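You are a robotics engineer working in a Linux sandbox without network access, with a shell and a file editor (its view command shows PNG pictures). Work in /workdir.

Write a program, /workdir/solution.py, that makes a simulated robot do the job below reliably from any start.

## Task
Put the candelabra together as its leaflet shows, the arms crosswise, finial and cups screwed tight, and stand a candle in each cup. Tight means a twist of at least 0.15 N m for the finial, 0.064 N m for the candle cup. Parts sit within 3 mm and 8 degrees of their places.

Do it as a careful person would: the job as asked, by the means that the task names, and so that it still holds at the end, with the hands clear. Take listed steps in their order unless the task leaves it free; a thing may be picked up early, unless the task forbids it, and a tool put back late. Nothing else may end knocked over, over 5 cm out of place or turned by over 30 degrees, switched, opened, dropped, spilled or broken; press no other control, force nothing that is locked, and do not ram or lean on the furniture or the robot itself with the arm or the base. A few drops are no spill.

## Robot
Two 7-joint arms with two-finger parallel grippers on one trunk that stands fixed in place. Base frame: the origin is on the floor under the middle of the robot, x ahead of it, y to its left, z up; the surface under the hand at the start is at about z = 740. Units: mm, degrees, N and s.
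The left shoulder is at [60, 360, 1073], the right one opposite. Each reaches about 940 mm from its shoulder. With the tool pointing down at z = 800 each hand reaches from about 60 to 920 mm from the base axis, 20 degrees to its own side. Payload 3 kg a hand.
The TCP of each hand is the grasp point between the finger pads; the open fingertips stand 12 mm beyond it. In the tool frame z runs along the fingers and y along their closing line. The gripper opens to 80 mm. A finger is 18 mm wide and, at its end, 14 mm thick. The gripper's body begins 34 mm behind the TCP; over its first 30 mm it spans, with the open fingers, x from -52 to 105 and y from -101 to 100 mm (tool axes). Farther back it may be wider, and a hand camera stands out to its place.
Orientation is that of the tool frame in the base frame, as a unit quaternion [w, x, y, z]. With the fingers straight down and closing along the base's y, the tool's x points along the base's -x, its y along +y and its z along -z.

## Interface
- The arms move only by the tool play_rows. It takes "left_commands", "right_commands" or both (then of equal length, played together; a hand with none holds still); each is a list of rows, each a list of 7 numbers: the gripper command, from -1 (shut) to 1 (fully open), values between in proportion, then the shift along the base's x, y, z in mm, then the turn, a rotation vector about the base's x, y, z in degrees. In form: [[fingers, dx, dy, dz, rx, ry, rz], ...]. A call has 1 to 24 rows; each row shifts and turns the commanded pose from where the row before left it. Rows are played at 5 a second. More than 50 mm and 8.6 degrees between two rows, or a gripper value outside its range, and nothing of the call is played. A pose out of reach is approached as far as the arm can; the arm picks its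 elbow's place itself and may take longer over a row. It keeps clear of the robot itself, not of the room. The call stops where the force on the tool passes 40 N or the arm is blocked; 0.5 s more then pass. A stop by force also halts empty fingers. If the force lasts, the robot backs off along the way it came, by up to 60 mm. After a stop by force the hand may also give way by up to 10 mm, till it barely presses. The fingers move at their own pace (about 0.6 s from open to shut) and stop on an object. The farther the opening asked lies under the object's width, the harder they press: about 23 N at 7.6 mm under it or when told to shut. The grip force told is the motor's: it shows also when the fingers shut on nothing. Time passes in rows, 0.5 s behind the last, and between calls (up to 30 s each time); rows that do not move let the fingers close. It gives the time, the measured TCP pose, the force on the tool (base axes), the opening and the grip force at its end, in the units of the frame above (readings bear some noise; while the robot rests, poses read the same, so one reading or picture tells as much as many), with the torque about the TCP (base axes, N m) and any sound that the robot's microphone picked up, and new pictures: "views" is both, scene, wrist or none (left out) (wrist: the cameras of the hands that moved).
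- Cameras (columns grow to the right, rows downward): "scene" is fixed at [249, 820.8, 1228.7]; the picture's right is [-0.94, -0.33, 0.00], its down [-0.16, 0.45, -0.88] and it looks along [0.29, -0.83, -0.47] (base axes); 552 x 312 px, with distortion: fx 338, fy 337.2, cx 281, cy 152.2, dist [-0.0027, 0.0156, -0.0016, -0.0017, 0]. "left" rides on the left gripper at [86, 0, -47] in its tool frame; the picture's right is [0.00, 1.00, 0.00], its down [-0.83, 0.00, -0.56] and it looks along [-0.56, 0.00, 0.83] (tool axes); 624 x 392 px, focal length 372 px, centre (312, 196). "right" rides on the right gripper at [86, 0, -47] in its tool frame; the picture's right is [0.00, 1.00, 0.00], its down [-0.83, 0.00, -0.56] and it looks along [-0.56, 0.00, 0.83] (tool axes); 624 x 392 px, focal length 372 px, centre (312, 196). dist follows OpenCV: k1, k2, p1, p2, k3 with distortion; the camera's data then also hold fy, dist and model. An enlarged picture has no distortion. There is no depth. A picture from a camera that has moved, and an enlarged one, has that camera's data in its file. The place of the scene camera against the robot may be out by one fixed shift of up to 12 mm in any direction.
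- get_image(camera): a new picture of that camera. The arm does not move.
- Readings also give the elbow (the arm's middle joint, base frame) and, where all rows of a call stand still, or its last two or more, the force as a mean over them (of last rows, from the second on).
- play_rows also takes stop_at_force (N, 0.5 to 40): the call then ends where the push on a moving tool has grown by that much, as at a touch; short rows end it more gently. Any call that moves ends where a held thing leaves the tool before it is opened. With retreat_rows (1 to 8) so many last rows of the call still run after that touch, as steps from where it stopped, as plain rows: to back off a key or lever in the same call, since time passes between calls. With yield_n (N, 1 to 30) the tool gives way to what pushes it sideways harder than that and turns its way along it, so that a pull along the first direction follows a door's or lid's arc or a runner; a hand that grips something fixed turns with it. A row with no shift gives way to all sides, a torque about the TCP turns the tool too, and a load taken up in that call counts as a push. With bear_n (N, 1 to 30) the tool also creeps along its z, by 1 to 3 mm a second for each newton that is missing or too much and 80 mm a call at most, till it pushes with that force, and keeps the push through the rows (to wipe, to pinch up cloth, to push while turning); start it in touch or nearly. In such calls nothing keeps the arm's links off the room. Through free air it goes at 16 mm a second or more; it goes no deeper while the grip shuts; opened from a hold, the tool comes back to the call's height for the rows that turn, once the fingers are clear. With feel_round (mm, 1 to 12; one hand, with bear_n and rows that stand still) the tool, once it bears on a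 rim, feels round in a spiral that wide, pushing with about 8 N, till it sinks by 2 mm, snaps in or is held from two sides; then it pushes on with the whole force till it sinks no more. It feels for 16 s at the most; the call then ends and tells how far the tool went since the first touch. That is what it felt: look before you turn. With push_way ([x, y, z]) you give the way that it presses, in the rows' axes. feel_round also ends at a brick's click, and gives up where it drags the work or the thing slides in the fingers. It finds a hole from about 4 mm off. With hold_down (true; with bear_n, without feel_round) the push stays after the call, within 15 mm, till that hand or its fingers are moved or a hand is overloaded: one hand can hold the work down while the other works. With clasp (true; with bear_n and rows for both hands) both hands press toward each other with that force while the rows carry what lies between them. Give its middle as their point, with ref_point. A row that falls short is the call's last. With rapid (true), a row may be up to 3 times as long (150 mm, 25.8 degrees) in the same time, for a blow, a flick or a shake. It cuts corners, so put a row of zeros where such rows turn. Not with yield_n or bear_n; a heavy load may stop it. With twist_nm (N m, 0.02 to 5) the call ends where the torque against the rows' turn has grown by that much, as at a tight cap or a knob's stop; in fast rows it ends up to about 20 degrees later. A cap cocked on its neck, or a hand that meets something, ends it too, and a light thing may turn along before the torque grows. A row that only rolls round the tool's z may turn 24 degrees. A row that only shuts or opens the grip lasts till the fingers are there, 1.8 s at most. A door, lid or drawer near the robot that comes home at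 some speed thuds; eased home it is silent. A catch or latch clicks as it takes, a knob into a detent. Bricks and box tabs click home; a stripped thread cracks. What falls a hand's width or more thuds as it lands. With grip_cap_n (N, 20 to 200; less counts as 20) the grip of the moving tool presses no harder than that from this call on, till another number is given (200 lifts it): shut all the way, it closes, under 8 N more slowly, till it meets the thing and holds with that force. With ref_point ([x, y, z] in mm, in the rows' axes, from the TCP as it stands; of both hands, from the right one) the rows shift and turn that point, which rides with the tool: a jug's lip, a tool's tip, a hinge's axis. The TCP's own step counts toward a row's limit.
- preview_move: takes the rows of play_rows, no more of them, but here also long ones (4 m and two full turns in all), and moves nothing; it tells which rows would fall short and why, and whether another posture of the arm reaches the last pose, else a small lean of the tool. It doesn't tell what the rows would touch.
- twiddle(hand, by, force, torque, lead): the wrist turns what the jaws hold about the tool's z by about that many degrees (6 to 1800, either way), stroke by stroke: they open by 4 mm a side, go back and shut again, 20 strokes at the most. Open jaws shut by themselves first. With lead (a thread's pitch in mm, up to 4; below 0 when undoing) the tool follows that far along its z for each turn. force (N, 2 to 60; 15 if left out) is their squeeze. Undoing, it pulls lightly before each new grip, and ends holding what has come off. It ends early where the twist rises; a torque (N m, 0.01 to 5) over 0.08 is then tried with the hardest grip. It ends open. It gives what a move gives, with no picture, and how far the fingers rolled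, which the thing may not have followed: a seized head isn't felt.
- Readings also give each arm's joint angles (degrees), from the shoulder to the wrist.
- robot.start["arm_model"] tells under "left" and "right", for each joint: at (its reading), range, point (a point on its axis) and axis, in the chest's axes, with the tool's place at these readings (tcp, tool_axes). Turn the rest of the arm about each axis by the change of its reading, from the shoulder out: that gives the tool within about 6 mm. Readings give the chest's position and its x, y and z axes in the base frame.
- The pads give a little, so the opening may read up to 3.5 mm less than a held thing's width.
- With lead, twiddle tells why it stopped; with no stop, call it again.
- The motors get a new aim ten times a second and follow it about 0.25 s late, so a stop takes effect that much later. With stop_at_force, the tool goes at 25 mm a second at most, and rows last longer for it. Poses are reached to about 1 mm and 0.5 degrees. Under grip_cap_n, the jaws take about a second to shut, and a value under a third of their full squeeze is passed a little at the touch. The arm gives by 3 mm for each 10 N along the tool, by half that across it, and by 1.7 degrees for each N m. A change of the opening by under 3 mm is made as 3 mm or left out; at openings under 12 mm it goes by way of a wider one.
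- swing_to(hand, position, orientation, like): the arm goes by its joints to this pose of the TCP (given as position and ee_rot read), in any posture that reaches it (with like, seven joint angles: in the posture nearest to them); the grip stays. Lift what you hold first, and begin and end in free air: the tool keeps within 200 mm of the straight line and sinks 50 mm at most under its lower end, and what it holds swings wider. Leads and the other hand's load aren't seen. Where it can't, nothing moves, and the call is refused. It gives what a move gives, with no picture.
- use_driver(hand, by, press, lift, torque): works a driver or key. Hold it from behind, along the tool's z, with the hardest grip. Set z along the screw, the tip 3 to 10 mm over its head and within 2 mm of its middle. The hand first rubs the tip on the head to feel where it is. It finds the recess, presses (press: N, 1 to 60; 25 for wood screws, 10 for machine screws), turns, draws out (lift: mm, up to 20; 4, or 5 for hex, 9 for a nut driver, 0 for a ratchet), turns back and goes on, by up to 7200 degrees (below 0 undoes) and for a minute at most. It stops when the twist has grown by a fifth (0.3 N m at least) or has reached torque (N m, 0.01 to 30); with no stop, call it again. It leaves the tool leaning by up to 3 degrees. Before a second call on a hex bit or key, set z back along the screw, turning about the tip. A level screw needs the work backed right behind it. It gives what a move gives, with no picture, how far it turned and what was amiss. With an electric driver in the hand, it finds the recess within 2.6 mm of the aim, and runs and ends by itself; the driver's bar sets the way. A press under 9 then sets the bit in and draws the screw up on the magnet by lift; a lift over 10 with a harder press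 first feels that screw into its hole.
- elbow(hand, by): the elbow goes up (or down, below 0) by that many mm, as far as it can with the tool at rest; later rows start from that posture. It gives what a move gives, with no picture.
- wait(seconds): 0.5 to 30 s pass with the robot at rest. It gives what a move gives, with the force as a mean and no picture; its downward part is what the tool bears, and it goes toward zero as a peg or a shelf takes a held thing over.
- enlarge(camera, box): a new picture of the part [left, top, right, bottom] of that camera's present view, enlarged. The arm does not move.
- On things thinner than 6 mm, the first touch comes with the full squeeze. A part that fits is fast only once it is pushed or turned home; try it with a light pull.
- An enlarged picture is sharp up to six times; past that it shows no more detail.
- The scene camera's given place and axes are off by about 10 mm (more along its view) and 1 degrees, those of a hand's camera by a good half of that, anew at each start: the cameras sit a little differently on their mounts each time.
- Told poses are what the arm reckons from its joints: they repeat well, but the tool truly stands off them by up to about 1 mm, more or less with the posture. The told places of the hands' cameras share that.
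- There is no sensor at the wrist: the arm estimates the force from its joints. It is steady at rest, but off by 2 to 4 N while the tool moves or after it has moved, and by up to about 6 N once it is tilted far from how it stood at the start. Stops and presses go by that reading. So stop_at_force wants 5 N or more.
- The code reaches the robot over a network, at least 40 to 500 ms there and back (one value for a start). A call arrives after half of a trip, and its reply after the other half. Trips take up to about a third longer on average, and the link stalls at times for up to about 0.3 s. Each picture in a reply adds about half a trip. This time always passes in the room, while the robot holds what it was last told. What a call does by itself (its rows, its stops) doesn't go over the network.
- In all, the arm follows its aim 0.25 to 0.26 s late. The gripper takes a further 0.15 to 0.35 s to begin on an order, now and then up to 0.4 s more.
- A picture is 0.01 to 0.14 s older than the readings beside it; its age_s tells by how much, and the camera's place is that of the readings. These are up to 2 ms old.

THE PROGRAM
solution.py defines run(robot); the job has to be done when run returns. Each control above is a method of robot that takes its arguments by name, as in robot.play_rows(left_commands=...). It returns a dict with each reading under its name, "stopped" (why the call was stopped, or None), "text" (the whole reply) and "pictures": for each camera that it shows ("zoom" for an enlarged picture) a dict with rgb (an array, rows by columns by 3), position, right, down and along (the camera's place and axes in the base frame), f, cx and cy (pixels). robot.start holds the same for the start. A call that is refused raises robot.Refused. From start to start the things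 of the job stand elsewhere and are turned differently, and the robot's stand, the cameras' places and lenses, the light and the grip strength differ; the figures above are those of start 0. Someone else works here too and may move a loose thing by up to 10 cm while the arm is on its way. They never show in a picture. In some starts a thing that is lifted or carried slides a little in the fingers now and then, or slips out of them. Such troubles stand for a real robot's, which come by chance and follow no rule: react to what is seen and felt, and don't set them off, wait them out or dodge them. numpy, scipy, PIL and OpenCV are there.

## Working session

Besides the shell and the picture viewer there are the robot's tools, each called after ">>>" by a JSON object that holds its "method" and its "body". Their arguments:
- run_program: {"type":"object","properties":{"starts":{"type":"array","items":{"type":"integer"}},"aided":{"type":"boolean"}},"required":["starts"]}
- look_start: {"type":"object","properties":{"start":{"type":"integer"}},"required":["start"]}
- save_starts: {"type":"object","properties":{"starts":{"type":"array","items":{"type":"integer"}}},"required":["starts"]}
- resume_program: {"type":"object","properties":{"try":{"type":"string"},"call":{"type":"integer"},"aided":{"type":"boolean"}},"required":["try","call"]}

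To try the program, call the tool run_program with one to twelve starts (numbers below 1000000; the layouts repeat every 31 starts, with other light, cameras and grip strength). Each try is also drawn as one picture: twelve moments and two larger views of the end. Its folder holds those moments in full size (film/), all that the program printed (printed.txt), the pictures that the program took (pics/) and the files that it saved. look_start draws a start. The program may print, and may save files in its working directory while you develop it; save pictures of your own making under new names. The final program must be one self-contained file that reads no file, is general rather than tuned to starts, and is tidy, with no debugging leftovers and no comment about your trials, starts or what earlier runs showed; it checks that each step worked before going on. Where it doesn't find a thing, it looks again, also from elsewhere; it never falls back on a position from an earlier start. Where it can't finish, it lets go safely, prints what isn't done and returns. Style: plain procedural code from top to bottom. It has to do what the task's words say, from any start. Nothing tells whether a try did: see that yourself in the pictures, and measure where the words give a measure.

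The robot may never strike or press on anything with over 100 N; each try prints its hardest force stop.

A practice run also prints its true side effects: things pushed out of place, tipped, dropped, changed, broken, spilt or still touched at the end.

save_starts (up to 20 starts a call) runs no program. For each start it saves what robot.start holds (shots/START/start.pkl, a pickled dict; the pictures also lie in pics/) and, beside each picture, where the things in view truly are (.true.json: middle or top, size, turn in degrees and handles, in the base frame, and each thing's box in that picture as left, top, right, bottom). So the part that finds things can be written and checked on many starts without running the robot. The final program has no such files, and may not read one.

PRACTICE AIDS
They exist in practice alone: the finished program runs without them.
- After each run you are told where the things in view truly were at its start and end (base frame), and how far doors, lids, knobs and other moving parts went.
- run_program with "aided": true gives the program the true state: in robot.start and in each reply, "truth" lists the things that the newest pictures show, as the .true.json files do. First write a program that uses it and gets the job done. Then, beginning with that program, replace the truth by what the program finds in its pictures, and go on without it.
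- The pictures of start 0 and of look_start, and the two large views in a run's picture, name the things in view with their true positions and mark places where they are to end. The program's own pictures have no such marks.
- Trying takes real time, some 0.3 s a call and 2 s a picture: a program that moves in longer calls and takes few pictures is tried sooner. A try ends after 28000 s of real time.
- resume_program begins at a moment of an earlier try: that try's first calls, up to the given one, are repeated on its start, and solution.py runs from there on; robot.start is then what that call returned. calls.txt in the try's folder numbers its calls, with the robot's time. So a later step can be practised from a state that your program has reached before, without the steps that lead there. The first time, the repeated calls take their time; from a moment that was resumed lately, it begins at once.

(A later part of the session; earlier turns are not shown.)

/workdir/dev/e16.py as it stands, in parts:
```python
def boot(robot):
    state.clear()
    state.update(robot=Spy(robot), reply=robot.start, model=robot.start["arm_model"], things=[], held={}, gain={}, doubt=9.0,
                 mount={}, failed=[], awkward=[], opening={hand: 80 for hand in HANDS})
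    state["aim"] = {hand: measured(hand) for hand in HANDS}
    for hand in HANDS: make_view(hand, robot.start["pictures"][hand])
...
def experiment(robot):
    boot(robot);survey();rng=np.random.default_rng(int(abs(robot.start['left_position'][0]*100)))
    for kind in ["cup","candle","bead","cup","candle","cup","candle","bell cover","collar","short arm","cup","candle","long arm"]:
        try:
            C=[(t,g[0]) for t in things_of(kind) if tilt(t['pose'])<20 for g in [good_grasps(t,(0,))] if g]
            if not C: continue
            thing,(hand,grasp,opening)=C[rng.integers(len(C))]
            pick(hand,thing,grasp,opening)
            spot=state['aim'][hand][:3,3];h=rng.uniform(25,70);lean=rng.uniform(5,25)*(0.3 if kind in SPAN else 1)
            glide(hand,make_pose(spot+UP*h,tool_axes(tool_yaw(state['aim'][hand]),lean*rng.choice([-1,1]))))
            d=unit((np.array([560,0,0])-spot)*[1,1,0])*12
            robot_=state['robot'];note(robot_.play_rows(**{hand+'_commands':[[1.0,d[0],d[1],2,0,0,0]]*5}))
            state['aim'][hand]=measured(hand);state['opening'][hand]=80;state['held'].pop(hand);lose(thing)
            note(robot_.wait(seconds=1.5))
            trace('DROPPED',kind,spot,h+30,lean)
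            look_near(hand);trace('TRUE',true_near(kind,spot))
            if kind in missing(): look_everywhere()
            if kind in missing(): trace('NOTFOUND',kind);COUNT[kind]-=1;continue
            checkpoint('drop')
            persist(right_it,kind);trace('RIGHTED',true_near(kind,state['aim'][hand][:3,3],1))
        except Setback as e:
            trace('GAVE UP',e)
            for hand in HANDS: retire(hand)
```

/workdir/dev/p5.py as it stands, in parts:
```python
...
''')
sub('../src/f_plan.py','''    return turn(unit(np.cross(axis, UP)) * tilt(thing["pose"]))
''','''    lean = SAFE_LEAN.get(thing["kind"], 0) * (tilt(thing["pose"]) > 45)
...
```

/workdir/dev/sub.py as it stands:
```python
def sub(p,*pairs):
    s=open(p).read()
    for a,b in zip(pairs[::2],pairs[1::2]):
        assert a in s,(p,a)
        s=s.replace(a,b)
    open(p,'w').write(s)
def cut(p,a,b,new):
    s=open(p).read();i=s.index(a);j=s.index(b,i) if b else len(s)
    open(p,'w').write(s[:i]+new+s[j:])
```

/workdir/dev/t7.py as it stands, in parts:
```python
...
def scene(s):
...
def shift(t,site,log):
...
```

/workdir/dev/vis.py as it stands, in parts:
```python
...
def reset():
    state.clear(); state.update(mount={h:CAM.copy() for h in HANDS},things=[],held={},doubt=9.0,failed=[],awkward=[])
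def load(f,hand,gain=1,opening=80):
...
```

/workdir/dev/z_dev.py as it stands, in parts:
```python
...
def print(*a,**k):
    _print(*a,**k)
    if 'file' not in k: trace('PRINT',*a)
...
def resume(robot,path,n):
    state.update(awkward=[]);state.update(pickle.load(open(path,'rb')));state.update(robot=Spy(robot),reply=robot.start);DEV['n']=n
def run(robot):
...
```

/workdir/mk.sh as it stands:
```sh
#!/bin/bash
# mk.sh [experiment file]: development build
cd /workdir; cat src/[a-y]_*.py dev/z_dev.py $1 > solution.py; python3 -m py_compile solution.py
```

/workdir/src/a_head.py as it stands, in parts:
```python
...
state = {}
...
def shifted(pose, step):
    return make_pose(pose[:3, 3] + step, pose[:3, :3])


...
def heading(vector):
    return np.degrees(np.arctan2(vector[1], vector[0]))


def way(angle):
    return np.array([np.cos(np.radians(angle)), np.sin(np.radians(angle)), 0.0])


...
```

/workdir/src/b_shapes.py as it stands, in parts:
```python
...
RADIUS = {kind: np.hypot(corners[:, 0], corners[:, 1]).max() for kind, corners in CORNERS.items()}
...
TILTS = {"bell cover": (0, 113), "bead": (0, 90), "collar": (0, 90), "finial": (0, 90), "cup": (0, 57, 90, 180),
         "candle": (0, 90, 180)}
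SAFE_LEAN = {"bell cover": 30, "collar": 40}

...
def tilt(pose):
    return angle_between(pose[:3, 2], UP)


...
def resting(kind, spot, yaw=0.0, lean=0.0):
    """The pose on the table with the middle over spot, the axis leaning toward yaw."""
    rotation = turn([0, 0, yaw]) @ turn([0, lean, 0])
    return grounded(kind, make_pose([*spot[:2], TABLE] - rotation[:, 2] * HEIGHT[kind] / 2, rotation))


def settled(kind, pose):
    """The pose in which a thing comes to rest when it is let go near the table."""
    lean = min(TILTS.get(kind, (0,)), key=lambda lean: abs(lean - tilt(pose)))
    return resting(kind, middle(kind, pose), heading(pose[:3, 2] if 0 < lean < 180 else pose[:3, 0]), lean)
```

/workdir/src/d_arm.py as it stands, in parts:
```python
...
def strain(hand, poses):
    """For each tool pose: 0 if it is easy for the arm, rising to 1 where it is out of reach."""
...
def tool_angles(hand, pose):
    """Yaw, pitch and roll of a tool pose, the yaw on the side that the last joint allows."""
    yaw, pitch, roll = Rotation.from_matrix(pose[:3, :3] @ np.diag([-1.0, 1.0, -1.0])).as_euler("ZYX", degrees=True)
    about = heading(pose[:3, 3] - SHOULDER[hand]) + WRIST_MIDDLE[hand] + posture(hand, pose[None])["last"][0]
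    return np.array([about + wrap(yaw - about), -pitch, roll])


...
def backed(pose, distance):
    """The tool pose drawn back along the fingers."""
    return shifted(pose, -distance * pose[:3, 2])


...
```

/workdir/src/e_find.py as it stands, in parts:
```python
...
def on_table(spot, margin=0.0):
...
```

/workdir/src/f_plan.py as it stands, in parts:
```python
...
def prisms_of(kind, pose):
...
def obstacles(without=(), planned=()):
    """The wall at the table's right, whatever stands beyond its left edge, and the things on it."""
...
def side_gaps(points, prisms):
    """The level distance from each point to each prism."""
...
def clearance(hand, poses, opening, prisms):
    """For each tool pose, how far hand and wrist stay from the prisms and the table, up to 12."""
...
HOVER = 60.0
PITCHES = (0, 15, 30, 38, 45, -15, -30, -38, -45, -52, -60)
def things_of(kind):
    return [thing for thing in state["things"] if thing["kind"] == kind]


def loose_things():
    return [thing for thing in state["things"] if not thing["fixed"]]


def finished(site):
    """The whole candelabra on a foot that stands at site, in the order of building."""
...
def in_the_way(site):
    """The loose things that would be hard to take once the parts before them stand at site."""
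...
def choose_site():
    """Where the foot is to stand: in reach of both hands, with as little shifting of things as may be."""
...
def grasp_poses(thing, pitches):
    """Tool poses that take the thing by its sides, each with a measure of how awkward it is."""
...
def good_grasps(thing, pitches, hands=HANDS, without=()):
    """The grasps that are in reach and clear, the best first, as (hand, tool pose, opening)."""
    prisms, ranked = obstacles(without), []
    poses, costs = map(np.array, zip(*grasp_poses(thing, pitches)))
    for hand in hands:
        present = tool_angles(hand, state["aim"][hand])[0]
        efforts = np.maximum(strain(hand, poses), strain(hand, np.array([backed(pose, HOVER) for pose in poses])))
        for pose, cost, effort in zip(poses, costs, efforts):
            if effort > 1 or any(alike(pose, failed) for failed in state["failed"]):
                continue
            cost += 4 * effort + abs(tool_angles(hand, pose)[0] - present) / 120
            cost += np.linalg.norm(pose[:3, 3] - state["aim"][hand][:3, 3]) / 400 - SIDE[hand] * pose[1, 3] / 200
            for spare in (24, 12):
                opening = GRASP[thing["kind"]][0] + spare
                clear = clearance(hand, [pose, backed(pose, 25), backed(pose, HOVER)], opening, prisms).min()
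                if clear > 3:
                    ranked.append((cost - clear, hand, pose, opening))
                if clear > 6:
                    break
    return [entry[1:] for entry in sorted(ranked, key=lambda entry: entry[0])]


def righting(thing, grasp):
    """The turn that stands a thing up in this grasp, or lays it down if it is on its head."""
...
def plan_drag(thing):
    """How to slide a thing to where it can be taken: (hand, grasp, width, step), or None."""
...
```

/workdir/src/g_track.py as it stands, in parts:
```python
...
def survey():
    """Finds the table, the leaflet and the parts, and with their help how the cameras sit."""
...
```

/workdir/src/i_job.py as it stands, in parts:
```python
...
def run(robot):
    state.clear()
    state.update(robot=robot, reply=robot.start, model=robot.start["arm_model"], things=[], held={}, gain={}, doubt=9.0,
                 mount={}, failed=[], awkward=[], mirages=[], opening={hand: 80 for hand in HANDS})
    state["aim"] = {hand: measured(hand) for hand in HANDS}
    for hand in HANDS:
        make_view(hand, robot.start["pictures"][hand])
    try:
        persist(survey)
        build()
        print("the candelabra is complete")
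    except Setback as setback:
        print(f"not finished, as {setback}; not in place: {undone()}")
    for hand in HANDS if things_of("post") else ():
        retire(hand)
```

```bash
cd /workdir; grep -n "awkward" dev/z_dev.py src/i_job.py; sed -i 's/failed=\[\], awkward=\[\],/failed=[], awkward=[], mirages=[],/; s/state.update(awkward=\[\]);/state.update(awkward=[],mirages=[]);/' dev/z_dev.py; sed -i 's/failed=\[\],awkward=\[\])/failed=[],awkward=[],mirages=[])/' dev/vis.py; grep -n "awkward" dev/z_dev.py dev/vis.py
cat > dev/t8.py <<'E'
# toppled parts, offline: t8.py kind seeds...
from t7 import *
def trace(*a): pass
kind=sys.argv[1]
for s in map(int,sys.argv[2:]):
    scene(s%31);rng=np.random.default_rng(s);t0=time.process_time();log=[]
    site=choose_site()
    for t in in_the_way(site): shift(t,site,[])
    post=things_of('post')[0];post['pose']=things_of('foot')[0]['pose']=site
    parts=finished(site)[2:]
    idx=[i for i,p in enumerate(parts) if p['kind']==kind];i=rng.choice(idx)
    for part in parts[:i]:
        c=[t for t in loose_things() if t['kind']==part['kind']]
        if c: t=min(c,key=lambda t:np.linalg.norm(t['pose'][:2,3]-site[:2,3]));t['pose']=part['pose'];t['fixed']=True;t['on']=post
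    c=[t for t in loose_things() if t['kind']==kind]
    if not c: continue
    t=c[rng.integers(len(c))]
    others=obstacles([t]+[p for p in state['things'] if p['fixed'] and p['kind'] not in('foot','leaflet','post')])
    while True:
        spot=t['pose'][:3,3]+rng.uniform(0,110)*way(rng.uniform(0,360))
        p=resting(kind,spot,rng.uniform(0,360),rng.choice(TILTS[kind][1:]))
        if on_table(spot,25) and side_gaps(spot[None],others).min()>RADIUS[kind]+4: break
    t['pose']=p;log.append(f"{spot[:2].round()} y{heading(p[:3,2]):.0f} t{tilt(p):.0f}:")
    for k in range(8):
        if tilt(t['pose'])<20 and good_grasps(t,(0,)): log.append('OK');break
        if not shift(t,site,log):
            d=plan_drag(t)
            if d: t['pose']=shifted(t['pose'],d[3]);continue
            break
        t['pose']=settled(kind,t['pose'])
    print(s,site[:2,3].round(),' '.join(log),round(time.process_time()-t0),flush=True)
E
cd dev; (timeout 560 python3 t8.py cup $(seq 0 30) > /tmp/c1.txt 2>&1 &) ; timeout 560 python3 t8.py bead $(seq 0 30) > /tmp/b1.txt 2>&1; cat /tmp/b1.txt
```

```text
dev/z_dev.py:50:    state.update(awkward=[]);state.update(pickle.load(open(path,'rb')));state.update(robot=Spy(robot),reply=robot.start);DEV['n']=n
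src/i_job.py:116:                 mount={}, failed=[], awkward=[], mirages=[], opening={hand: 80 for hand in HANDS})
dev/z_dev.py:50:    state.update(awkward=[],mirages=[]);state.update(pickle.load(open(path,'rb')));state.update(robot=Spy(robot),reply=robot.start);DEV['n']=n
dev/vis.py:7:    state.clear(); state.update(mount={h:CAM.copy() for h in HANDS},things=[],held={},doubt=9.0,failed=[],awkward=[],mirages=[])
0 [ 490. -120.] [405. 239.] y15 t90: bead(38>-52) OK 14
1 [520. -60.] [803. 411.] y52 t90: bead(-0>-0)l[709. 366.]52 bead(-0>-0)l[669. 366.]52 bead(-0>-0)l[663. 373.]22 bead(38>-52) OK 17
2 [490. 120.] [764. 386.] y-67 t90: bead(-0>-0)l[709. 366.]53 bead(-0>-0)l[709. 326.]53 bead(38>-52) OK 18
3 [580. -90.] [802. 234.] y-72 t90: bead(-0>-0)l[662. 284.]-12 bead(-0>-0)l[663. 274.]18 bead(-0>-0)l[668. 267.]48 bead(38>-52) OK 23
4 [520.  30.] [566. -68.] y-9 t90: drag bead right 75 [-30. -18.   0.] bead(38>-52) OK 18
5 [550.  60.] [ 580. -143.] y-174 t90: drag bead right 90 [18. 30.  0.] bead(-0>-0)r[698. -82.]-84 bead(38>-52) OK 15
6 [490. 120.] [563.  21.] y133 t90: bead(-15>-15)l[ 547. -112.]43 bead(-0>-0)l[542. -84.]13 bead(38>-52) OK 30
7 [550.   0.] [740. 278.] y-81 t90: bead(-0>-0)l[706. 289.]39 bead(-0>-0)l[714. 283.]69 bead(38>-52) OK 30
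8 [580. -90.] [384. 223.] y115 t90: bead(-0>-0)l[410. 205.]55 bead(38>-52) OK 18
9 [ 550. -120.] [802. 332.] y-143 t90: bead(-0>-0)l[722. 342.]97 bead(38>-52) OK 16
10 [613. -17.] [855. 439.] y-62 t90: drag bead left -135 [-17.  30.   0.] bead(-0>-0)l[711. 325.]58 bead(38>-52) OK 8
11 [610.  30.] [646. 240.] y-143 t90: bead(-0>-0)l[622. 238.]7 bead(38>-52) OK 20
12 [550. -60.] [561.  86.] y68 t90: bead(38>-52) OK 13
13 [610.  30.] [880.  42.] y-68 t90: CANNOT bead [874.  59.] 2
14 [486. -19.] [714.  14.] y-107 t90: bead(-0>-0)r[716.  18.]-77 bead(38>-52) OK 8
15 [610. -30.] [438. -20.] y124 t90: bead(-60>30) OK 14
16 [610. -30.] [609. 119.] y34 t90: bead(38>-52) OK 16
17 [610. -30.] [680. 434.] y-159 t90: bead(-0>-0)l[662. 403.]-9 bead(-0>-0)l[662. 363.]-9 bead(-0>-0)l[663. 354.]21 bead(38>-52) OK 25
18 [490.  30.] [746. 113.] y101 t90: drag bead left 15 [35.  0.  0.] bead(38>-52) OK 12
19 [490. -60.] [806. -47.] y-101 t90: drag bead left -180 [-30.  17.   0.] bead(-0>-0)r[714.  -3.]-71 bead(-0>-0)r[ 714. -103.]-71 bead(-0>-0)r[707. -48.]-41 bead(-0>-0)r[687.  -8.]-41 bead(-0>-0)r[482. 164.]-11 bead(38>-52) OK 57
20 [610. -30.] [778.  88.] y44 t90: bead(-0>-0)l[707. 248.]44 bead(38>-52) OK 14
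21 [580. -90.] [741. 158.] y-104 t90: drag bead left -15 [-35.   0.   0.] bead(-15>-15)l[687. 147.]46 bead(-0>-0)l[647. 147.]46 bead(38>-52) OK 35
22 [490. -30.] [932. 271.] y32 t90: CANNOT bead [916. 262.] 4
23 [580. -60.] [349. 120.] y46 t90: bead(38>-52) OK 22
24 [ 490. -120.] [801. -15.] y-153 t90: bead(15>15)r[692.  56.]-63 bead(38>-52) OK 13
25 [580. -90.] [722.  55.] y78 t90: bead(-0>-0)l[636.  82.]78 bead(38>-52) OK 18
26 [610. -30.] [436. 157.] y24 t90: bead(38>-52) OK 22
27 [610. -30.] [663. 283.] y44 t90: drag bead left -45 [35.  0.  0.] bead(38>-52) OK 13
28 [580. -60.] [568. 276.] y-84 t90: bead(-0>-0)l[544. 267.]-24 bead(38>-52) OK 22
```

```bash
cd /workdir; sleep 20; cat /tmp/c1.txt; grep -n -A3 "^def boot" dev/z_dev.py
```

```text
0 [ 490. -120.] [ 454. -404.] y6 t90: cup(30>-60) OK 4
1 [520. -60.] [ 813. -257.] y147 t57: cup(-0>-57) OK 4
2 [490. 120.] [ 692. -508.] y33 t57: cup(-30>27) OK 6
3 [580. -90.] [ 799. -497.] y-150 t57: cup(-15>-15)r[ 720. -364.]-90 cup(-0>-57) OK 2
4 [520.  30.] [ 836. -313.] y29 t90: cup(-0>-0)r[ 671. -303.]-61 cup(30>-60) OK 3
5 [550.  60.] [ 326. -428.] y103 t180: cup(38>-52)r[ 397. -321.]-80 cup(30>-60) OK 43
6 [490. 120.] [ 461. -252.] y135 t90: cup(-0>-0)r[ 441. -285.]15 cup(30>-60) OK 9
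7 [550.   0.] [ 541. -326.] y81 t90: cup(-0>-0)r[ 522. -327.]21 cup(30>-60) OK 13
8 [580. -90.] [ 700. -377.] y134 t180: cup(38>-52)r[ 463. -401.]-100 cup(30>-60) OK 42
9 [ 550. -120.] [ 721. -556.] y-80 t90: drag cup right 75 [30. 52.  0.] cup(15>15)r[ 707. -385.]-50 cup(30>-60) OK 10
10 [613. -17.] [ 873. -373.] y54 t180: cup(38>-52)r[ 370. -203.]-60 cup(30>-60) OK 15
11 [610.  30.] [ 608. -292.] y10 t90: cup(30>-60) OK 9
12 [550. -60.] [ 762. -464.] y65 t90: cup(-0>-0)r[ 662. -472.]-25 cup(30>-60) OK 8
13 [610.  30.] [ 916. -216.] y94 t180: cup(38>-52)r[ 577. -261.]-80 cup(30>-60) OK 10
14 [486. -19.] [ 665. -494.] y-50 t90: cup(-15>-15)r[ 708. -385.]-50 cup(30>-60) OK 4
15 [610. -30.] [ 710. -470.] y16 t180: cup(-0>-0)r[ 680. -440.]-14 cup(38>-52)r[ 417. -321.]-80 cup(30>-60) OK 97
16 [610. -30.] [ 776. -507.] y125 t57: cup(-0>-57) OK 3
17 [610. -30.] [ 452. -268.] y133 t57: cup(-0>-57) OK 7
18 [490.  30.] [ 605. -328.] y30 t90: cup(30>-60) OK 9
19 [490. -60.] [ 619. -190.] y22 t90: drag cup left -240 [-35.   0.   0.] cup(-0>-0)l[648.  25.]52 cup(30>-60) OK 8
20 [610. -30.] [ 772. -340.] y-172 t57: cup(-0>-57) OK 6
21 [580. -90.] [ 637. -436.] y32 t57: cup(-30>27) OK 13
22 [490. -30.] [ 816. -153.] y-125 t90: cup(30>-60) OK 4
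23 [580. -60.] [819.  46.] y78 t90: CANNOT cup [815.  26.] 3
24 [ 490. -120.] [580.  54.] y-178 t90: drag cup right 90 [35.  0.  0.] cup(-0>-0)r[630.  76.]-58 cup(30>-60) OK 6
25 [580. -90.] [ 751. -292.] y132 t57: cup(-0>-57) OK 7
26 [610. -30.] [ 753. -304.] y-103 t90: cup(30>-60) OK 7
27 [610. -30.] [ 709. -136.] y116 t90: cup(15>15)r[ 521. -299.]-4 cup(30>-60) OK 8
28 [580. -60.] [ 625. -494.] y12 t57: cup(15>-42) OK 7
29 [490. -60.] [704. -18.] y95 t57: cup(-0>-57) OK 9
30 [ 490. -120.] [ 782. -139.] y-147 t57: cup(-0>-57) OK 5
```

```bash
cd /workdir; sed -i 's/failed=\[\], awkward=\[\],/failed=[], awkward=[], mirages=[],/' dev/e16.py; sed -i 's/SAFE_LEAN = {"bell cover": 30, "collar": 40}/SAFE_LEAN = {"bell cover": 30, "bead": 9, "collar": 40}/' src/b_shapes.py; cd dev;  (timeout 570 python3 t8.py collar $(seq 0 15) > /tmp/c1.txt 2>&1; timeout 300 python3 t8.py "bell cover" $(seq 0 15) >> /tmp/c1.txt 2>&1 ) & cd /workdir/dev; timeout 560 python3 t8.py bead $(seq 0 30) > /tmp/b1.txt 2>&1; cat /tmp/b1.txt /tmp/c1.txt
```

```text
0 [ 490. -120.] [405. 239.] y15 t90: bead(30>-51) OK 2
1 [520. -60.] [803. 411.] y52 t90: bead(-0>-0)l[709. 366.]52 bead(30>-51) OK 2
2 [490. 120.] [764. 386.] y-67 t90: bead(-0>-0)l[709. 366.]53 bead(30>-51) OK 9
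3 [580. -90.] [802. 234.] y-72 t90: bead(-0>-0)l[662. 284.]-12 bead(30>-51) OK 4
4 [520.  30.] [566. -68.] y-9 t90: drag bead right 75 [-30. -18.   0.] bead(30>-51) OK 4
5 [550.  60.] [ 580. -143.] y-174 t90: drag bead right 90 [18. 30.  0.] bead(30>-51) OK 6
6 [490. 120.] [563.  21.] y133 t90: bead(-15>-15)l[ 547. -112.]43 bead(30>-51) OK 5
7 [550.   0.] [740. 278.] y-81 t90: bead(-45>36) OK 10
8 [580. -90.] [384. 223.] y115 t90: bead(-0>-0)l[410. 205.]55 bead(30>-51) OK 7
9 [ 550. -120.] [802. 332.] y-143 t90: bead(30>-51) OK 7
10 [613. -17.] [855. 439.] y-62 t90: drag bead left -135 [-17.  30.   0.] bead(-0>-0)l[711. 325.]58 bead(30>-51) OK 3
11 [610.  30.] [646. 240.] y-143 t90: bead(30>-51) OK 5
12 [550. -60.] [561.  86.] y68 t90: bead(30>-51) OK 5
13 [610.  30.] [880.  42.] y-68 t90: CANNOT bead [874.  59.] 2
14 [486. -19.] [714.  14.] y-107 t90: bead(-0>-0)r[716.  18.]-77 bead(30>-51) OK 5
15 [610. -30.] [438. -20.] y124 t90: bead(-45>36) OK 9
16 [610. -30.] [609. 119.] y34 t90: bead(30>-51) OK 3
17 [610. -30.] [680. 434.] y-159 t90: bead(-0>-0)l[662. 403.]-9 bead(30>-51) OK 8
18 [490.  30.] [746. 113.] y101 t90: drag bead left 15 [35.  0.  0.] bead(30>-51) OK 2
19 [490. -60.] [806. -47.] y-101 t90: drag bead left -180 [-30.  17.   0.] bead(-45>36) OK 11
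20 [610. -30.] [778.  88.] y44 t90: bead(-0>-0)l[707. 248.]44 bead(30>-51) OK 6
21 [580. -90.] [741. 158.] y-104 t90: drag bead left -15 [-35.   0.   0.] bead(30>-51) OK 11
22 [490. -30.] [932. 271.] y32 t90: CANNOT bead [916. 262.] 4
23 [580. -60.] [349. 120.] y46 t90: bead(30>-51) OK 4
24 [ 490. -120.] [801. -15.] y-153 t90: bead(15>15)r[692.  56.]-63 bead(30>-51) OK 10
25 [580. -90.] [722.  55.] y78 t90: bead(-0>-0)l[636.  82.]78 bead(30>-51) OK 13
26 [610. -30.] [436. 157.] y24 t90: bead(30>-51) OK 8
27 [610. -30.] [663. 283.] y44 t90: drag bead left -45 [35.  0.  0.] bead(30>-51) OK 7
28 [580. -60.] [568. 276.] y-84 t90: bead(-45>36) OK 8
29 [490. -60.] [464.  47.] y-173 t90: drag bead left -90 [30. 17.  0.] bead(-15>-15)r[442. 158.]7 bead(30>-51) OK 7
30 [ 490. -120.] [753. -33.] y33 t90: bead(-0>-0)r[ 662. -281.]3 bead(30>-51) OK 6
0 [ 490. -120.] [902. 286.] y15 t90: drag collar left 120 [-60.   0.   0.] coll(-0>-50) OK 2
1 [520. -60.] [778. -89.] y52 t90: drag collar right 0 [-50.  87.   0.] coll(-0>-50) OK 3
2 [490. 120.] [630. 440.] y-67 t90: coll(-15>35) OK 5
3 [580. -90.] [433. 165.] y-72 t90: coll(-0>-50) OK 4
4 [520.  30.] [700. 236.] y-9 t90: coll(-0>-50) OK 5
5 [550.  60.] [749.  60.] y-174 t90: coll(-0>-0)l[717. 174.]66 coll(-0>-50) OK 7
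6 [490. 120.] [407.   9.] y133 t90: drag collar left -135 [-35.   0.   0.] coll(-0>-50) OK 5
7 [550.   0.] [670. 117.] y-81 t90: coll(-0>-50) OK 12
8 [580. -90.] [557.  44.] y115 t90: coll(-0>-50) OK 7
9 [ 550. -120.] [761. 205.] y-143 t90: coll(-0>-50) OK 7
10 [613. -17.] [583. 317.] y-62 t90: coll(-15>35) OK 5
11 [610.  30.] [685. 159.] y-143 t90: coll(-0>-0)l[698. 234.]67 coll(-0>-50) OK 11
12 [550. -60.] [764. 249.] y68 t90: coll(-0>-50) OK 5
13 [610.  30.] [705. 113.] y-68 t90: drag collar left 75 [35.  0.  0.] coll(-0>-0)l[716. 235.]52 coll(-0>-50) OK 9
14 [486. -19.] [534. 222.] y-107 t90: coll(-0>-50) OK 7
15 [610. -30.] [531.  30.] y124 t90: coll(-30>20) OK 4
0 [ 490. -120.] [654. 183.] y15 t113: CANNOT bell cover [638. 178.] 4
1 [520. -60.] [469. 193.] y52 t113: CANNOT bell cover [458. 180.] 4
2 [490. 120.] [706.   5.] y-67 t113: CANNOT bell cover [700.  21.] 4
3 [580. -90.] [770. -38.] y-72 t113: CANNOT bell cover [765. -22.] 3
4 [520.  30.] [803. 146.] y136 t113: CANNOT bell cover [815. 135.] 3
5 [550.  60.] [520. 239.] y138 t113: CANNOT bell cover [532. 228.] 3
6 [490. 120.] [703. 383.] y133 t113: CANNOT bell cover [715. 371.] 5
7 [550.   0.] [ 558. -150.] y-81 t113: CANNOT bell cover [ 555. -134.] 6
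8 [580. -90.] [540. 170.] y115 t113: CANNOT bell cover [547. 155.] 8
9 [ 550. -120.] [609. 402.] y-143 t113: CANNOT bell cover [622. 412.] 6
10 [613. -17.] [494. 207.] y-62 t113: CANNOT bell cover [486. 222.] 4
11 [610.  30.] [ 550. -222.] y-143 t113: CANNOT bell cover [ 563. -212.] 6
12 [550. -60.] [742. 133.] y68 t113: CANNOT bell cover [736. 118.] 6
13 [610.  30.] [603. 299.] y-19 t113: CANNOT bell cover [588. 305.] 4
14 [486. -19.] [634.  89.] y-107 t113: CANNOT bell cover [639. 105.] 7
15 [610. -30.] [ 497. -135.] y124 t113: CANNOT bell cover [ 506. -149.] 7
```

```bash
cd /workdir/dev; cat > /tmp/d1.py <<'E'
import sys; sys.path.insert(0,'/workdir/dev')
from t7 import *
def trace(*a): pass
scene(1)
t=things_of('bell cover')[0]
state['things']=[t]
for yaw in (0,90,180):
  t['pose']=resting('bell cover',[550,200],yaw,113)
  print(yaw,t['pose'][:3,3],[np.round(r,1) for r in prisms_of('bell cover',t['pose'])])
  for pose,c in grasp_poses(t,PITCHES):
    e=strain('left',np.array([pose,backed(pose,HOVER)])).max()
    R=righting(t,pose)
    print(tool_angles('left',pose).round(),pose[:3,3].round(),round(e,1),[clearance('left',[pose],o,obstacles()).round(1)[0] for o in(51,39)],clearance('left',[pose],39,obstacles([t])).round(1),(R@pose[:3,2])[2].round(2)) if e<1 else 0
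E
python3 /tmp/d1.py
```

```text
0 [533.43091264 200.         766.54659515] [array([538.9, 200. ,   0. ,  16.2,  27.5,   0. , 791.9]), array([552.2, 200. ,  90. ,  15.5,   9.1,   0. , 774.1]), array([561.7, 200. ,  90. ,  13.6,  10.1,   0. , 768.2])]
[ 0. -0.  0.] [566. 200. 754.] 0.0 [np.float64(-4.4), np.float64(-4.4)] [12.] -0.12
[-180.   -0.    0.] [566. 200. 754.] 0.0 [np.float64(-4.4), np.float64(-4.4)] [12.] -0.12
[ 0. 15.  0.] [566. 200. 755.] 0.7 [np.float64(-7.6), np.float64(-7.6)] [12.] 0.14
[-180.   15.    0.] [566. 200. 755.] 0.0 [np.float64(0.1), np.float64(-0.4)] [12.] -0.37
[-180.   30.    0.] [566. 200. 756.] 0.0 [np.float64(-1.0), np.float64(-1.8)] [12.] -0.6
[-180.   38.    0.] [566. 200. 756.] 0.0 [np.float64(-1.4), np.float64(-2.3)] [0.8] -0.71
[-180.   45.    0.] [566. 200. 756.] 0.0 [np.float64(-13.2), np.float64(-13.2)] [-13.2] -0.79
[  0. -15.   0.] [566. 200. 755.] 0.0 [np.float64(0.1), np.float64(-0.4)] [12.] -0.37
[-180.  -15.    0.] [566. 200. 755.] 0.7 [np.float64(-7.6), np.float64(-7.6)] [12.] 0.14
[  0. -30.   0.] [566. 200. 756.] 0.0 [np.float64(-1.0), np.float64(-1.8)] [12.] -0.6
[  0. -38.   0.] [566. 200. 756.] 0.0 [np.float64(-1.4), np.float64(-2.3)] [12.] -0.71
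[  0. -45.   0.] [566. 200. 756.] 0.0 [np.float64(-1.6), np.float64(-2.7)] [12.] -0.79
[  0. -52.   0.] [566. 200. 756.] 0.4 [np.float64(-1.7), np.float64(-2.9)] [10.4] -0.86
90 [550.         183.43091264 766.54659515] [array([550. , 188.9,   0. ,  27.5,  16.2,   0. , 791.9]), array([550. , 202.2,  90. ,   9.1,  15.5,   0. , 774.1]), array([550. , 211.7,  90. ,  10.1,  13.6,   0. , 768.2])]
[90. -0.  0.] [550. 216. 754.] 0.5 [np.float64(-4.4), np.float64(-4.4)] [12.] -0.12
[-90.  -0.   0.] [550. 216. 754.] 0.0 [np.float64(-4.4), np.float64(-4.4)] [12.] -0.12
[-90.  15.   0.] [550. 216. 755.] 0.9 [np.float64(0.1), np.float64(-0.4)] [12.] -0.37
[ 90. -15.   0.] [550. 216. 755.] 0.9 [np.float64(0.1), np.float64(-0.4)] [12.] -0.37
[-90. -15.   0.] [550. 216. 755.] 0.0 [np.float64(-7.6), np.float64(-7.6)] [12.] 0.14
[-90. -30.   0.] [550. 216. 756.] 0.0 [np.float64(-10.0), np.float64(-10.0)] [12.] 0.39
[-90. -38.   0.] [550. 216. 756.] 0.0 [np.float64(-10.0), np.float64(-10.0)] [12.] 0.52
[-90. -45.   0.] [550. 216. 756.] 0.0 [np.float64(-11.6), np.float64(-11.6)] [12.] 0.62
[-90. -52.   0.] [550. 216. 756.] 0.0 [np.float64(-12.8), np.float64(-12.8)] [10.4] 0.71
[-90. -60.  -0.] [550. 216. 755.] 0.0 [np.float64(-10.0), np.float64(-10.0)] [-0.] 0.8
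180 [566.56908736 200.         766.54659515] [array([561.1, 200. ,  90. ,  27.5,  16.2,   0. , 791.9]), array([547.8, 200. ,  90. ,  15.5,   9.1,   0. , 774.1]), array([538.3, 200. ,  90. ,  13.6,  10.1,   0. , 768.2])]
[-180.   -0.    0.] [534. 200. 754.] 0.0 [np.float64(-4.4), np.float64(-4.4)] [12.] -0.12
[-0. -0.  0.] [534. 200. 754.] 0.0 [np.float64(-4.4), np.float64(-4.4)] [12.] -0.12
[-180.   15.    0.] [534. 200. 755.] 0.0 [np.float64(-7.6), np.float64(-7.6)] [12.] 0.14
[-0. 15.  0.] [534. 200. 755.] 0.8 [np.float64(0.1), np.float64(-0.4)] [12.] -0.37
[-180.   30.    0.] [534. 200. 756.] 0.0 [np.float64(-10.0), np.float64(-10.0)] [12.] 0.39
[-180.   38.    0.] [534. 200. 756.] 0.0 [np.float64(-10.0), np.float64(-10.0)] [0.8] 0.52
[-180.   45.    0.] [534. 200. 756.] 0.0 [np.float64(-13.2), np.float64(-13.2)] [-13.2] 0.62
[-180.  -15.    0.] [534. 200. 755.] 0.8 [np.float64(0.1), np.float64(-0.4)] [12.] -0.37
[ -0. -15.   0.] [534. 200. 755.] 0.0 [np.float64(-7.6), np.float64(-7.6)] [12.] 0.14
[ -0. -30.  -0.] [534. 200. 756.] 0.0 [np.float64(-10.0), np.float64(-10.0)] [12.] 0.39
[ -0. -38.   0.] [534. 200. 756.] 0.0 [np.float64(-10.0), np.float64(-10.0)] [12.] 0.52
[ -0. -45.  -0.] [534. 200. 756.] 0.0 [np.float64(-11.6), np.float64(-11.6)] [12.] 0.62
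[ -0. -52.   0.] [534. 200. 756.] 0.0 [np.float64(-12.8), np.float64(-12.8)] [10.4] 0.71
[ -0. -60.  -0.] [534. 200. 755.] 0.4 [np.float64(-10.0), np.float64(-10.0)] [-0.] 0.8
```

```bash
cd /workdir; python3 - <<'E'
import sys; sys.path.insert(0,'dev')
from sub import *
sub('src/f_plan.py','''    prisms, ranked = obstacles(without), []
''','''    prisms, ranked = obstacles(without), []
    if thing["kind"] == "bell cover" and tilt(thing["pose"]) > 20:
        tighter = np.subtract(prisms_of("bell cover", thing["pose"]), [0, 0, 0, 4, 4, 0, 0])
        prisms = np.vstack([obstacles([thing, *without]), tighter])
''')
E
cd dev; python3 /tmp/d1.py >/dev/null; (timeout 500 python3 t8.py "bell cover" $(seq 0 14) > /tmp/c1.txt 2>&1 ) & cd /workdir/dev; timeout 500 python3 t8.py "bell cover" $(seq 15 30) > /tmp/b1.txt 2>&1; sleep 15; cat /tmp/c1.txt /tmp/b1.txt
```

```text
0 [ 490. -120.] [654. 183.] y15 t113: bell(30>-53) OK 3
1 [520. -60.] [469. 193.] y52 t113: bell(30>-53) OK 2
2 [490. 120.] [706.   5.] y-67 t113: bell(30>-53) OK 3
3 [580. -90.] [770. -38.] y-72 t113: CANNOT bell cover [765. -22.] 3
4 [520.  30.] [803. 146.] y136 t113: bell(15>15)l[716. 264.]76 bell(30>-53) OK 4
5 [550.  60.] [520. 239.] y138 t113: CANNOT bell cover [532. 228.] 4
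6 [490. 120.] [703. 383.] y133 t113: bell(15>15)l[724. 364.]103 bell(30>-53) OK 5
7 [550.   0.] [ 558. -150.] y-81 t113: CANNOT bell cover [ 555. -134.] 7
8 [580. -90.] [540. 170.] y115 t113: bell(-15>-15)r[596. 198.]175 bell(30>-53) OK 14
9 [ 550. -120.] [609. 402.] y-143 t113: bell(-15>-15)l[602. 384.]97 bell(30>-53) OK 10
10 [613. -17.] [494. 207.] y-62 t113: bell(30>-53) OK 7
15 [610. -30.] [ 497. -135.] y124 t113: bell(-38>45) OK 7
16 [610. -30.] [428. -35.] y34 t113: bell(30>-53) OK 6
17 [610. -30.] [463.  30.] y-159 t113: bell(15>15)r[430.  67.]51 bell(30>-53) OK 7
18 [490.  30.] [678. 190.] y101 t113: bell(15>15)l[723. 224.]101 bell(30>-53) OK 6
19 [490. -60.] [542.  42.] y99 t113: CANNOT bell cover [545.  26.] 8
20 [610. -30.] [873. 259.] y44 t113: CANNOT bell cover [861. 248.] 7
21 [580. -90.] [661.  -6.] y-7 t113: bell(15>15)r[465.  74.]23 bell(30>-53) OK 8
22 [490. -30.] [598.  69.] y32 t113: bell(15>15)l[652.  65.]62 bell(30>-53) OK 6
23 [580. -60.] [381. -18.] y46 t113: bell(30>-53) OK 6
24 [ 490. -120.] [436.  69.] y-153 t113: bell(15>15)r[431.  66.]57 bell(15>15)r[391.  66.]57 bell(30>-53) OK 7
25 [580. -90.] [598. 149.] y78 t113: bell(30>-53) OK 6
26 [610. -30.] [612. 375.] y24 t113: bell(30>-53) OK 8
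27 [610. -30.] [549. 146.] y44 t113: bell(30>-53) OK 6
28 [580. -60.] [777. 196.] y-84 t113: CANNOT bell cover [776. 212.] 4
29 [490. -60.] [681.  -4.] y-173 t113: CANNOT bell cover [698.  -2.] 6
30 [ 490. -120.] [449. 188.] y33 t113: bell(30>-53) OK 6
```

```bash
cd /workdir; python3 - <<'E'
s=open('dev/e16.py').read()
s=s.replace('["cup","candle","bead","cup","candle","cup","candle","bell cover","collar","short arm","cup","candle","long arm"]','["bell cover","cup","bead","cup","bell cover","cup","collar","cup","bell cover","cup","cup"]').replace("boot(robot);survey();","DEV['cap']=2500;boot(robot);survey();")
s=s.replace("lean=rng.uniform(5,25)*","lean=rng.uniform(15 if kind=='bell cover' else 5,25)*")
open('dev/e17.py','w').write(s)
E
./mk.sh dev/e17.py
```

```text
(no output)
```

>>> {"method": "run_program", "body": {"starts": [1,4,14,22], "aided": true}}

```text
start 1: the program ran to its end; ended at 2352 s after 1617 calls; force stops 0; side effects: none; picture: runs/035_start1/film.png
truly, at the start (base frame, mm): candelabra foot middle [585.0, -59.0, 813.0], turned -85.0 degrees; bell cover middle [415.0, 210.0, 758.0], turned -14.0 degrees; long arm middle [770.0, 230.0, 752.0], turned -90.0 degrees; black bead middle [749.0, 428.0, 758.0], turned 143.0 degrees; short arm middle [632.0, 178.0, 751.0], turned 1.0 degrees; collar middle [724.0, -72.0, 746.0], turned -10.0 degrees; votive candle middle [765.0, -362.0, 763.0], turned 138.0 degrees; votive candle middle [717.0, -479.0, 763.0], turned -37.0 degrees; votive candle middle [628.0, -263.0, 763.0], turned -25.0 degrees; votive candle middle [783.0, -497.0, 763.0], turned 104.0 degrees; finial middle [624.0, 268.0, 753.0], turned -56.0 degrees; candle cup middle [609.0, -378.0, 759.0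], turned 122.0 degrees; candle cup middle [645.0, -196.0, 759.0], turned 77.0 degrees; candle cup middle [791.0, -216.0, 759.0], turned 38.0 degrees; candle cup middle [733.0, -137.0, 759.0], turned -128.0 degrees; candelabra leaflet middle [913.0, 63.0, 873.0], turned -92.0 degrees
truly, at the end (base frame, mm): candelabra foot middle [585.0, -59.0, 813.0], turned -85.0 degrees; bell cover middle [396.0, 273.0, 758.0], turned 163.0 degrees; long arm middle [770.0, 230.0, 752.0], turned -90.0 degrees; black bead middle [692.0, 497.0, 758.0], turned 146.0 degrees; short arm middle [421.0, 100.0, 751.0], turned -29.0 degrees; collar middle [703.0, -71.0, 746.0], turned -9.0 degrees; votive candle middle [765.0, -362.0, 763.0], turned 138.0 degrees; votive candle middle [717.0, -479.0, 763.0], turned -37.0 degrees; votive candle middle [628.0, -267.0, 763.0], turned -24.0 degrees; votive candle middle [783.0, -497.0, 763.0], turned 104.0 degrees; finial middle [624.0, 268.0, 753.0], turned -56.0 degrees; candle cup middle [379.0, -159.0, 759.0], turned 4.0 degrees; candle cup middle [460.0, -380.0, 759.0], turned 46.0 degrees; candle cup middle [479.0, -300.0, 759.0], turned -97.0 degrees; candle cup middle [457.0, 82.0, 773.0], turned -148.0 degrees
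setback: the bead is not where it was seen
setback: the fingers missed the bead
setback: the fingers missed the bead
setback: the bead is not where it was seen
setback: the bead is not where it was seen
setback: something is in the way of the cup
setback: not found
setback: the cup is not where it was seen
setback: the cup is not where it was seen
setback: the cup is not where it was seen
setback: the cup is not where it was seen
setback: not found
setback: not found
setback: not found
setback: not found

start 4: the program ran to its end; ended at 1419 s after 817 calls; force stops 0; side effects: none; picture: runs/035_start4/film.png
truly, at the start (base frame, mm): candelabra foot middle [792.0, -81.0, 813.0], turned 101.0 degrees; bell cover middle [810.0, 152.0, 758.0], turned -56.0 degrees; long arm middle [534.0, -30.0, 752.0], turned 106.0 degrees; black bead middle [669.0, -61.0, 758.0], turned 52.0 degrees; short arm middle [687.0, 108.0, 751.0], turned -100.0 degrees; collar middle [803.0, 243.0, 746.0], turned 169.0 degrees; votive candle middle [626.0, -259.0, 763.0], turned 118.0 degrees; votive candle middle [690.0, -408.0, 763.0], turned -20.0 degrees; votive candle middle [549.0, -473.0, 763.0], turned 48.0 degrees; votive candle middle [750.0, -234.0, 763.0], turned -102.0 degrees; finial middle [481.0, 196.0, 753.0], turned -12.0 degrees; candle cup middle [766.0, 41.0, 759.0], turned 94.0 degrees; candle cup middle [791.0, -405.0, 759.0], turned 56.0 degrees; candle cup middle [780.0, -305.0, 759.0], turned -55.0 degrees; candle cup middle [489.0, -202.0, 759.0], turned 163.0 degrees
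truly, at the end (base frame, mm): candelabra foot middle [792.0, -81.0, 813.0], turned 101.0 degrees; bell cover middle [820.0, 53.0, 758.0], turned -51.0 degrees; long arm middle [534.0, -30.0, 752.0], turned 106.0 degrees; short arm middle [687.0, 108.0, 751.0], turned -100.0 degrees; collar middle [721.0, 243.0, 746.0], turned 48.0 degrees; votive candle middle [626.0, -259.0, 763.0], turned 118.0 degrees; votive candle middle [549.0, -473.0, 763.0], turned 48.0 degrees; finial middle [481.0, 196.0, 753.0], turned -12.0 degrees; candle cup middle [766.0, 41.0, 759.0], turned 94.0 degrees; candle cup middle [501.0, -220.0, 759.0], turned -42.0 degrees; candle cup middle [420.0, -59.0, 759.0], turned 93.0 degrees
setback: the bead is not where it was seen
setback: the bead has moved
setback: the cup is not where it was seen

start 14: the program ran to its end; ended at 1390 s after 741 calls; force stops 0; side effects: none; picture: runs/035_start14/film.png
truly, at the start (base frame, mm): candelabra foot middle [486.0, -19.0, 813.0], turned 75.0 degrees; bell cover middle [693.0, 19.0, 758.0], turned 73.0 degrees; long arm middle [773.0, 213.0, 752.0], turned -85.0 degrees; black bead middle [773.0, -56.0, 758.0], turned 31.0 degrees; short arm middle [685.0, 240.0, 751.0], turned -79.0 degrees; collar middle [593.0, 152.0, 746.0], turned 45.0 degrees; votive candle middle [536.0, -322.0, 763.0], turned 174.0 degrees; votive candle middle [795.0, -171.0, 763.0], turned 169.0 degrees; votive candle middle [732.0, -184.0, 763.0], turned 64.0 degrees; votive candle middle [710.0, -284.0, 763.0], turned -89.0 degrees; finial middle [430.0, 293.0, 753.0], turned 135.0 degrees; candle cup middle [527.0, -175.0, 759.0], turned -100.0 degrees; candle cup middle [654.0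, -148.0, 759.0], turned -59.0 degrees; candle cup middle [636.0, -71.0, 759.0], turned 100.0 degrees; candle cup middle [677.0, -456.0, 759.0], turned 180.0 degrees
truly, at the end (base frame, mm): candelabra foot middle [486.0, -19.0, 813.0], turned 75.0 degrees; bell cover middle [700.0, -56.0, 758.0], turned 136.0 degrees; long arm middle [773.0, 213.0, 752.0], turned -85.0 degrees; black bead middle [602.0, -359.0, 758.0], turned 103.0 degrees; short arm middle [685.0, 240.0, 751.0], turned -79.0 degrees; collar middle [590.0, 154.0, 746.0], turned 39.0 degrees; votive candle middle [536.0, -322.0, 763.0], turned 174.0 degrees; votive candle middle [795.0, -171.0, 763.0], turned 169.0 degrees; votive candle middle [732.0, -184.0, 763.0], turned 64.0 degrees; votive candle middle [710.0, -284.0, 763.0], turned -89.0 degrees; finial middle [430.0, 293.0, 753.0], turned 135.0 degrees; candle cup middle [421.0, -339.0, 759.0], turned -60.0 degrees; candle cup middle [654.0, -148.0, 759.0], turned -59.0 degrees; candle cup middle [562.0, 219.0, 759.0], turned -167.0 degrees; candle cup middle [701.0, -480.0, 759.0], turned 137.0 degrees; candelabra leaflet middle [930.0, -40.0, 873.0], turned -89.0 degrees
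setback: the cup is not where it was seen
setback: the cup is not where it was seen

start 22: the program ran to its end; ended at 935 s after 592 calls; force stops 0; side effects: none; picture: runs/035_start22/film.png
truly, at the start (base frame, mm): candelabra foot middle [555.0, -230.0, 813.0], turned 101.0 degrees; bell cover middle [585.0, 31.0, 758.0], turned -88.0 degrees; long arm middle [751.0, 156.0, 752.0], turned 92.0 degrees; black bead middle [919.0, 233.0, 758.0], turned 71.0 degrees; short arm middle [585.0, 201.0, 751.0], turned 90.0 degrees; collar middle [822.0, 383.0, 746.0], turned -67.0 degrees; votive candle middle [693.0, -303.0, 763.0], turned 36.0 degrees; votive candle middle [452.0, -390.0, 763.0], turned -150.0 degrees; votive candle middle [643.0, -120.0, 763.0], turned -4.0 degrees; votive candle middle [617.0, -374.0, 763.0], turned 79.0 degrees; finial middle [652.0, 199.0, 753.0], turned 54.0 degrees; candle cup middle [797.0, -165.0, 759.0], turned -118.0 degrees; candle cup middle [428.0, -221.0, 759.0], turned -69.0 degrees; candle cup middle [504.0, -78.0, 759.0], turned -14.0 degrees; candle cup middle [758.0, -72.0, 759.0], turned -144.0 degrees
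truly, at the end (base frame, mm): candelabra foot middle [555.0, -230.0, 813.0], turned 101.0 degrees; bell cover middle [597.0, 44.0, 758.0], turned 145.0 degrees; long arm middle [751.0, 156.0, 752.0], turned 92.0 degrees; black bead middle [919.0, 233.0, 758.0], turned 71.0 degrees; short arm middle [585.0, 201.0, 751.0], turned 90.0 degrees; collar middle [813.0, 394.0, 746.0], turned -67.0 degrees; votive candle middle [693.0, -303.0, 763.0], turned 36.0 degrees; votive candle middle [452.0, -390.0, 763.0], turned -150.0 degrees; votive candle middle [641.0, -119.0, 763.0], turned -4.0 degrees; votive candle middle [617.0, -374.0, 763.0], turned 79.0 degrees; finial middle [652.0, 199.0, 753.0], turned 54.0 degrees; candle cup middle [797.0, -165.0, 759.0], turned -118.0 degrees; candle cup middle [428.0, -221.0, 759.0], turned -69.0 degrees; candle cup middle [489.0, 160.0, 760.0], turned -70.0 degrees; candle cup middle [439.0, 57.0, 759.0], turned -96.0 degrees
setback: the cup is not where it was seen
```

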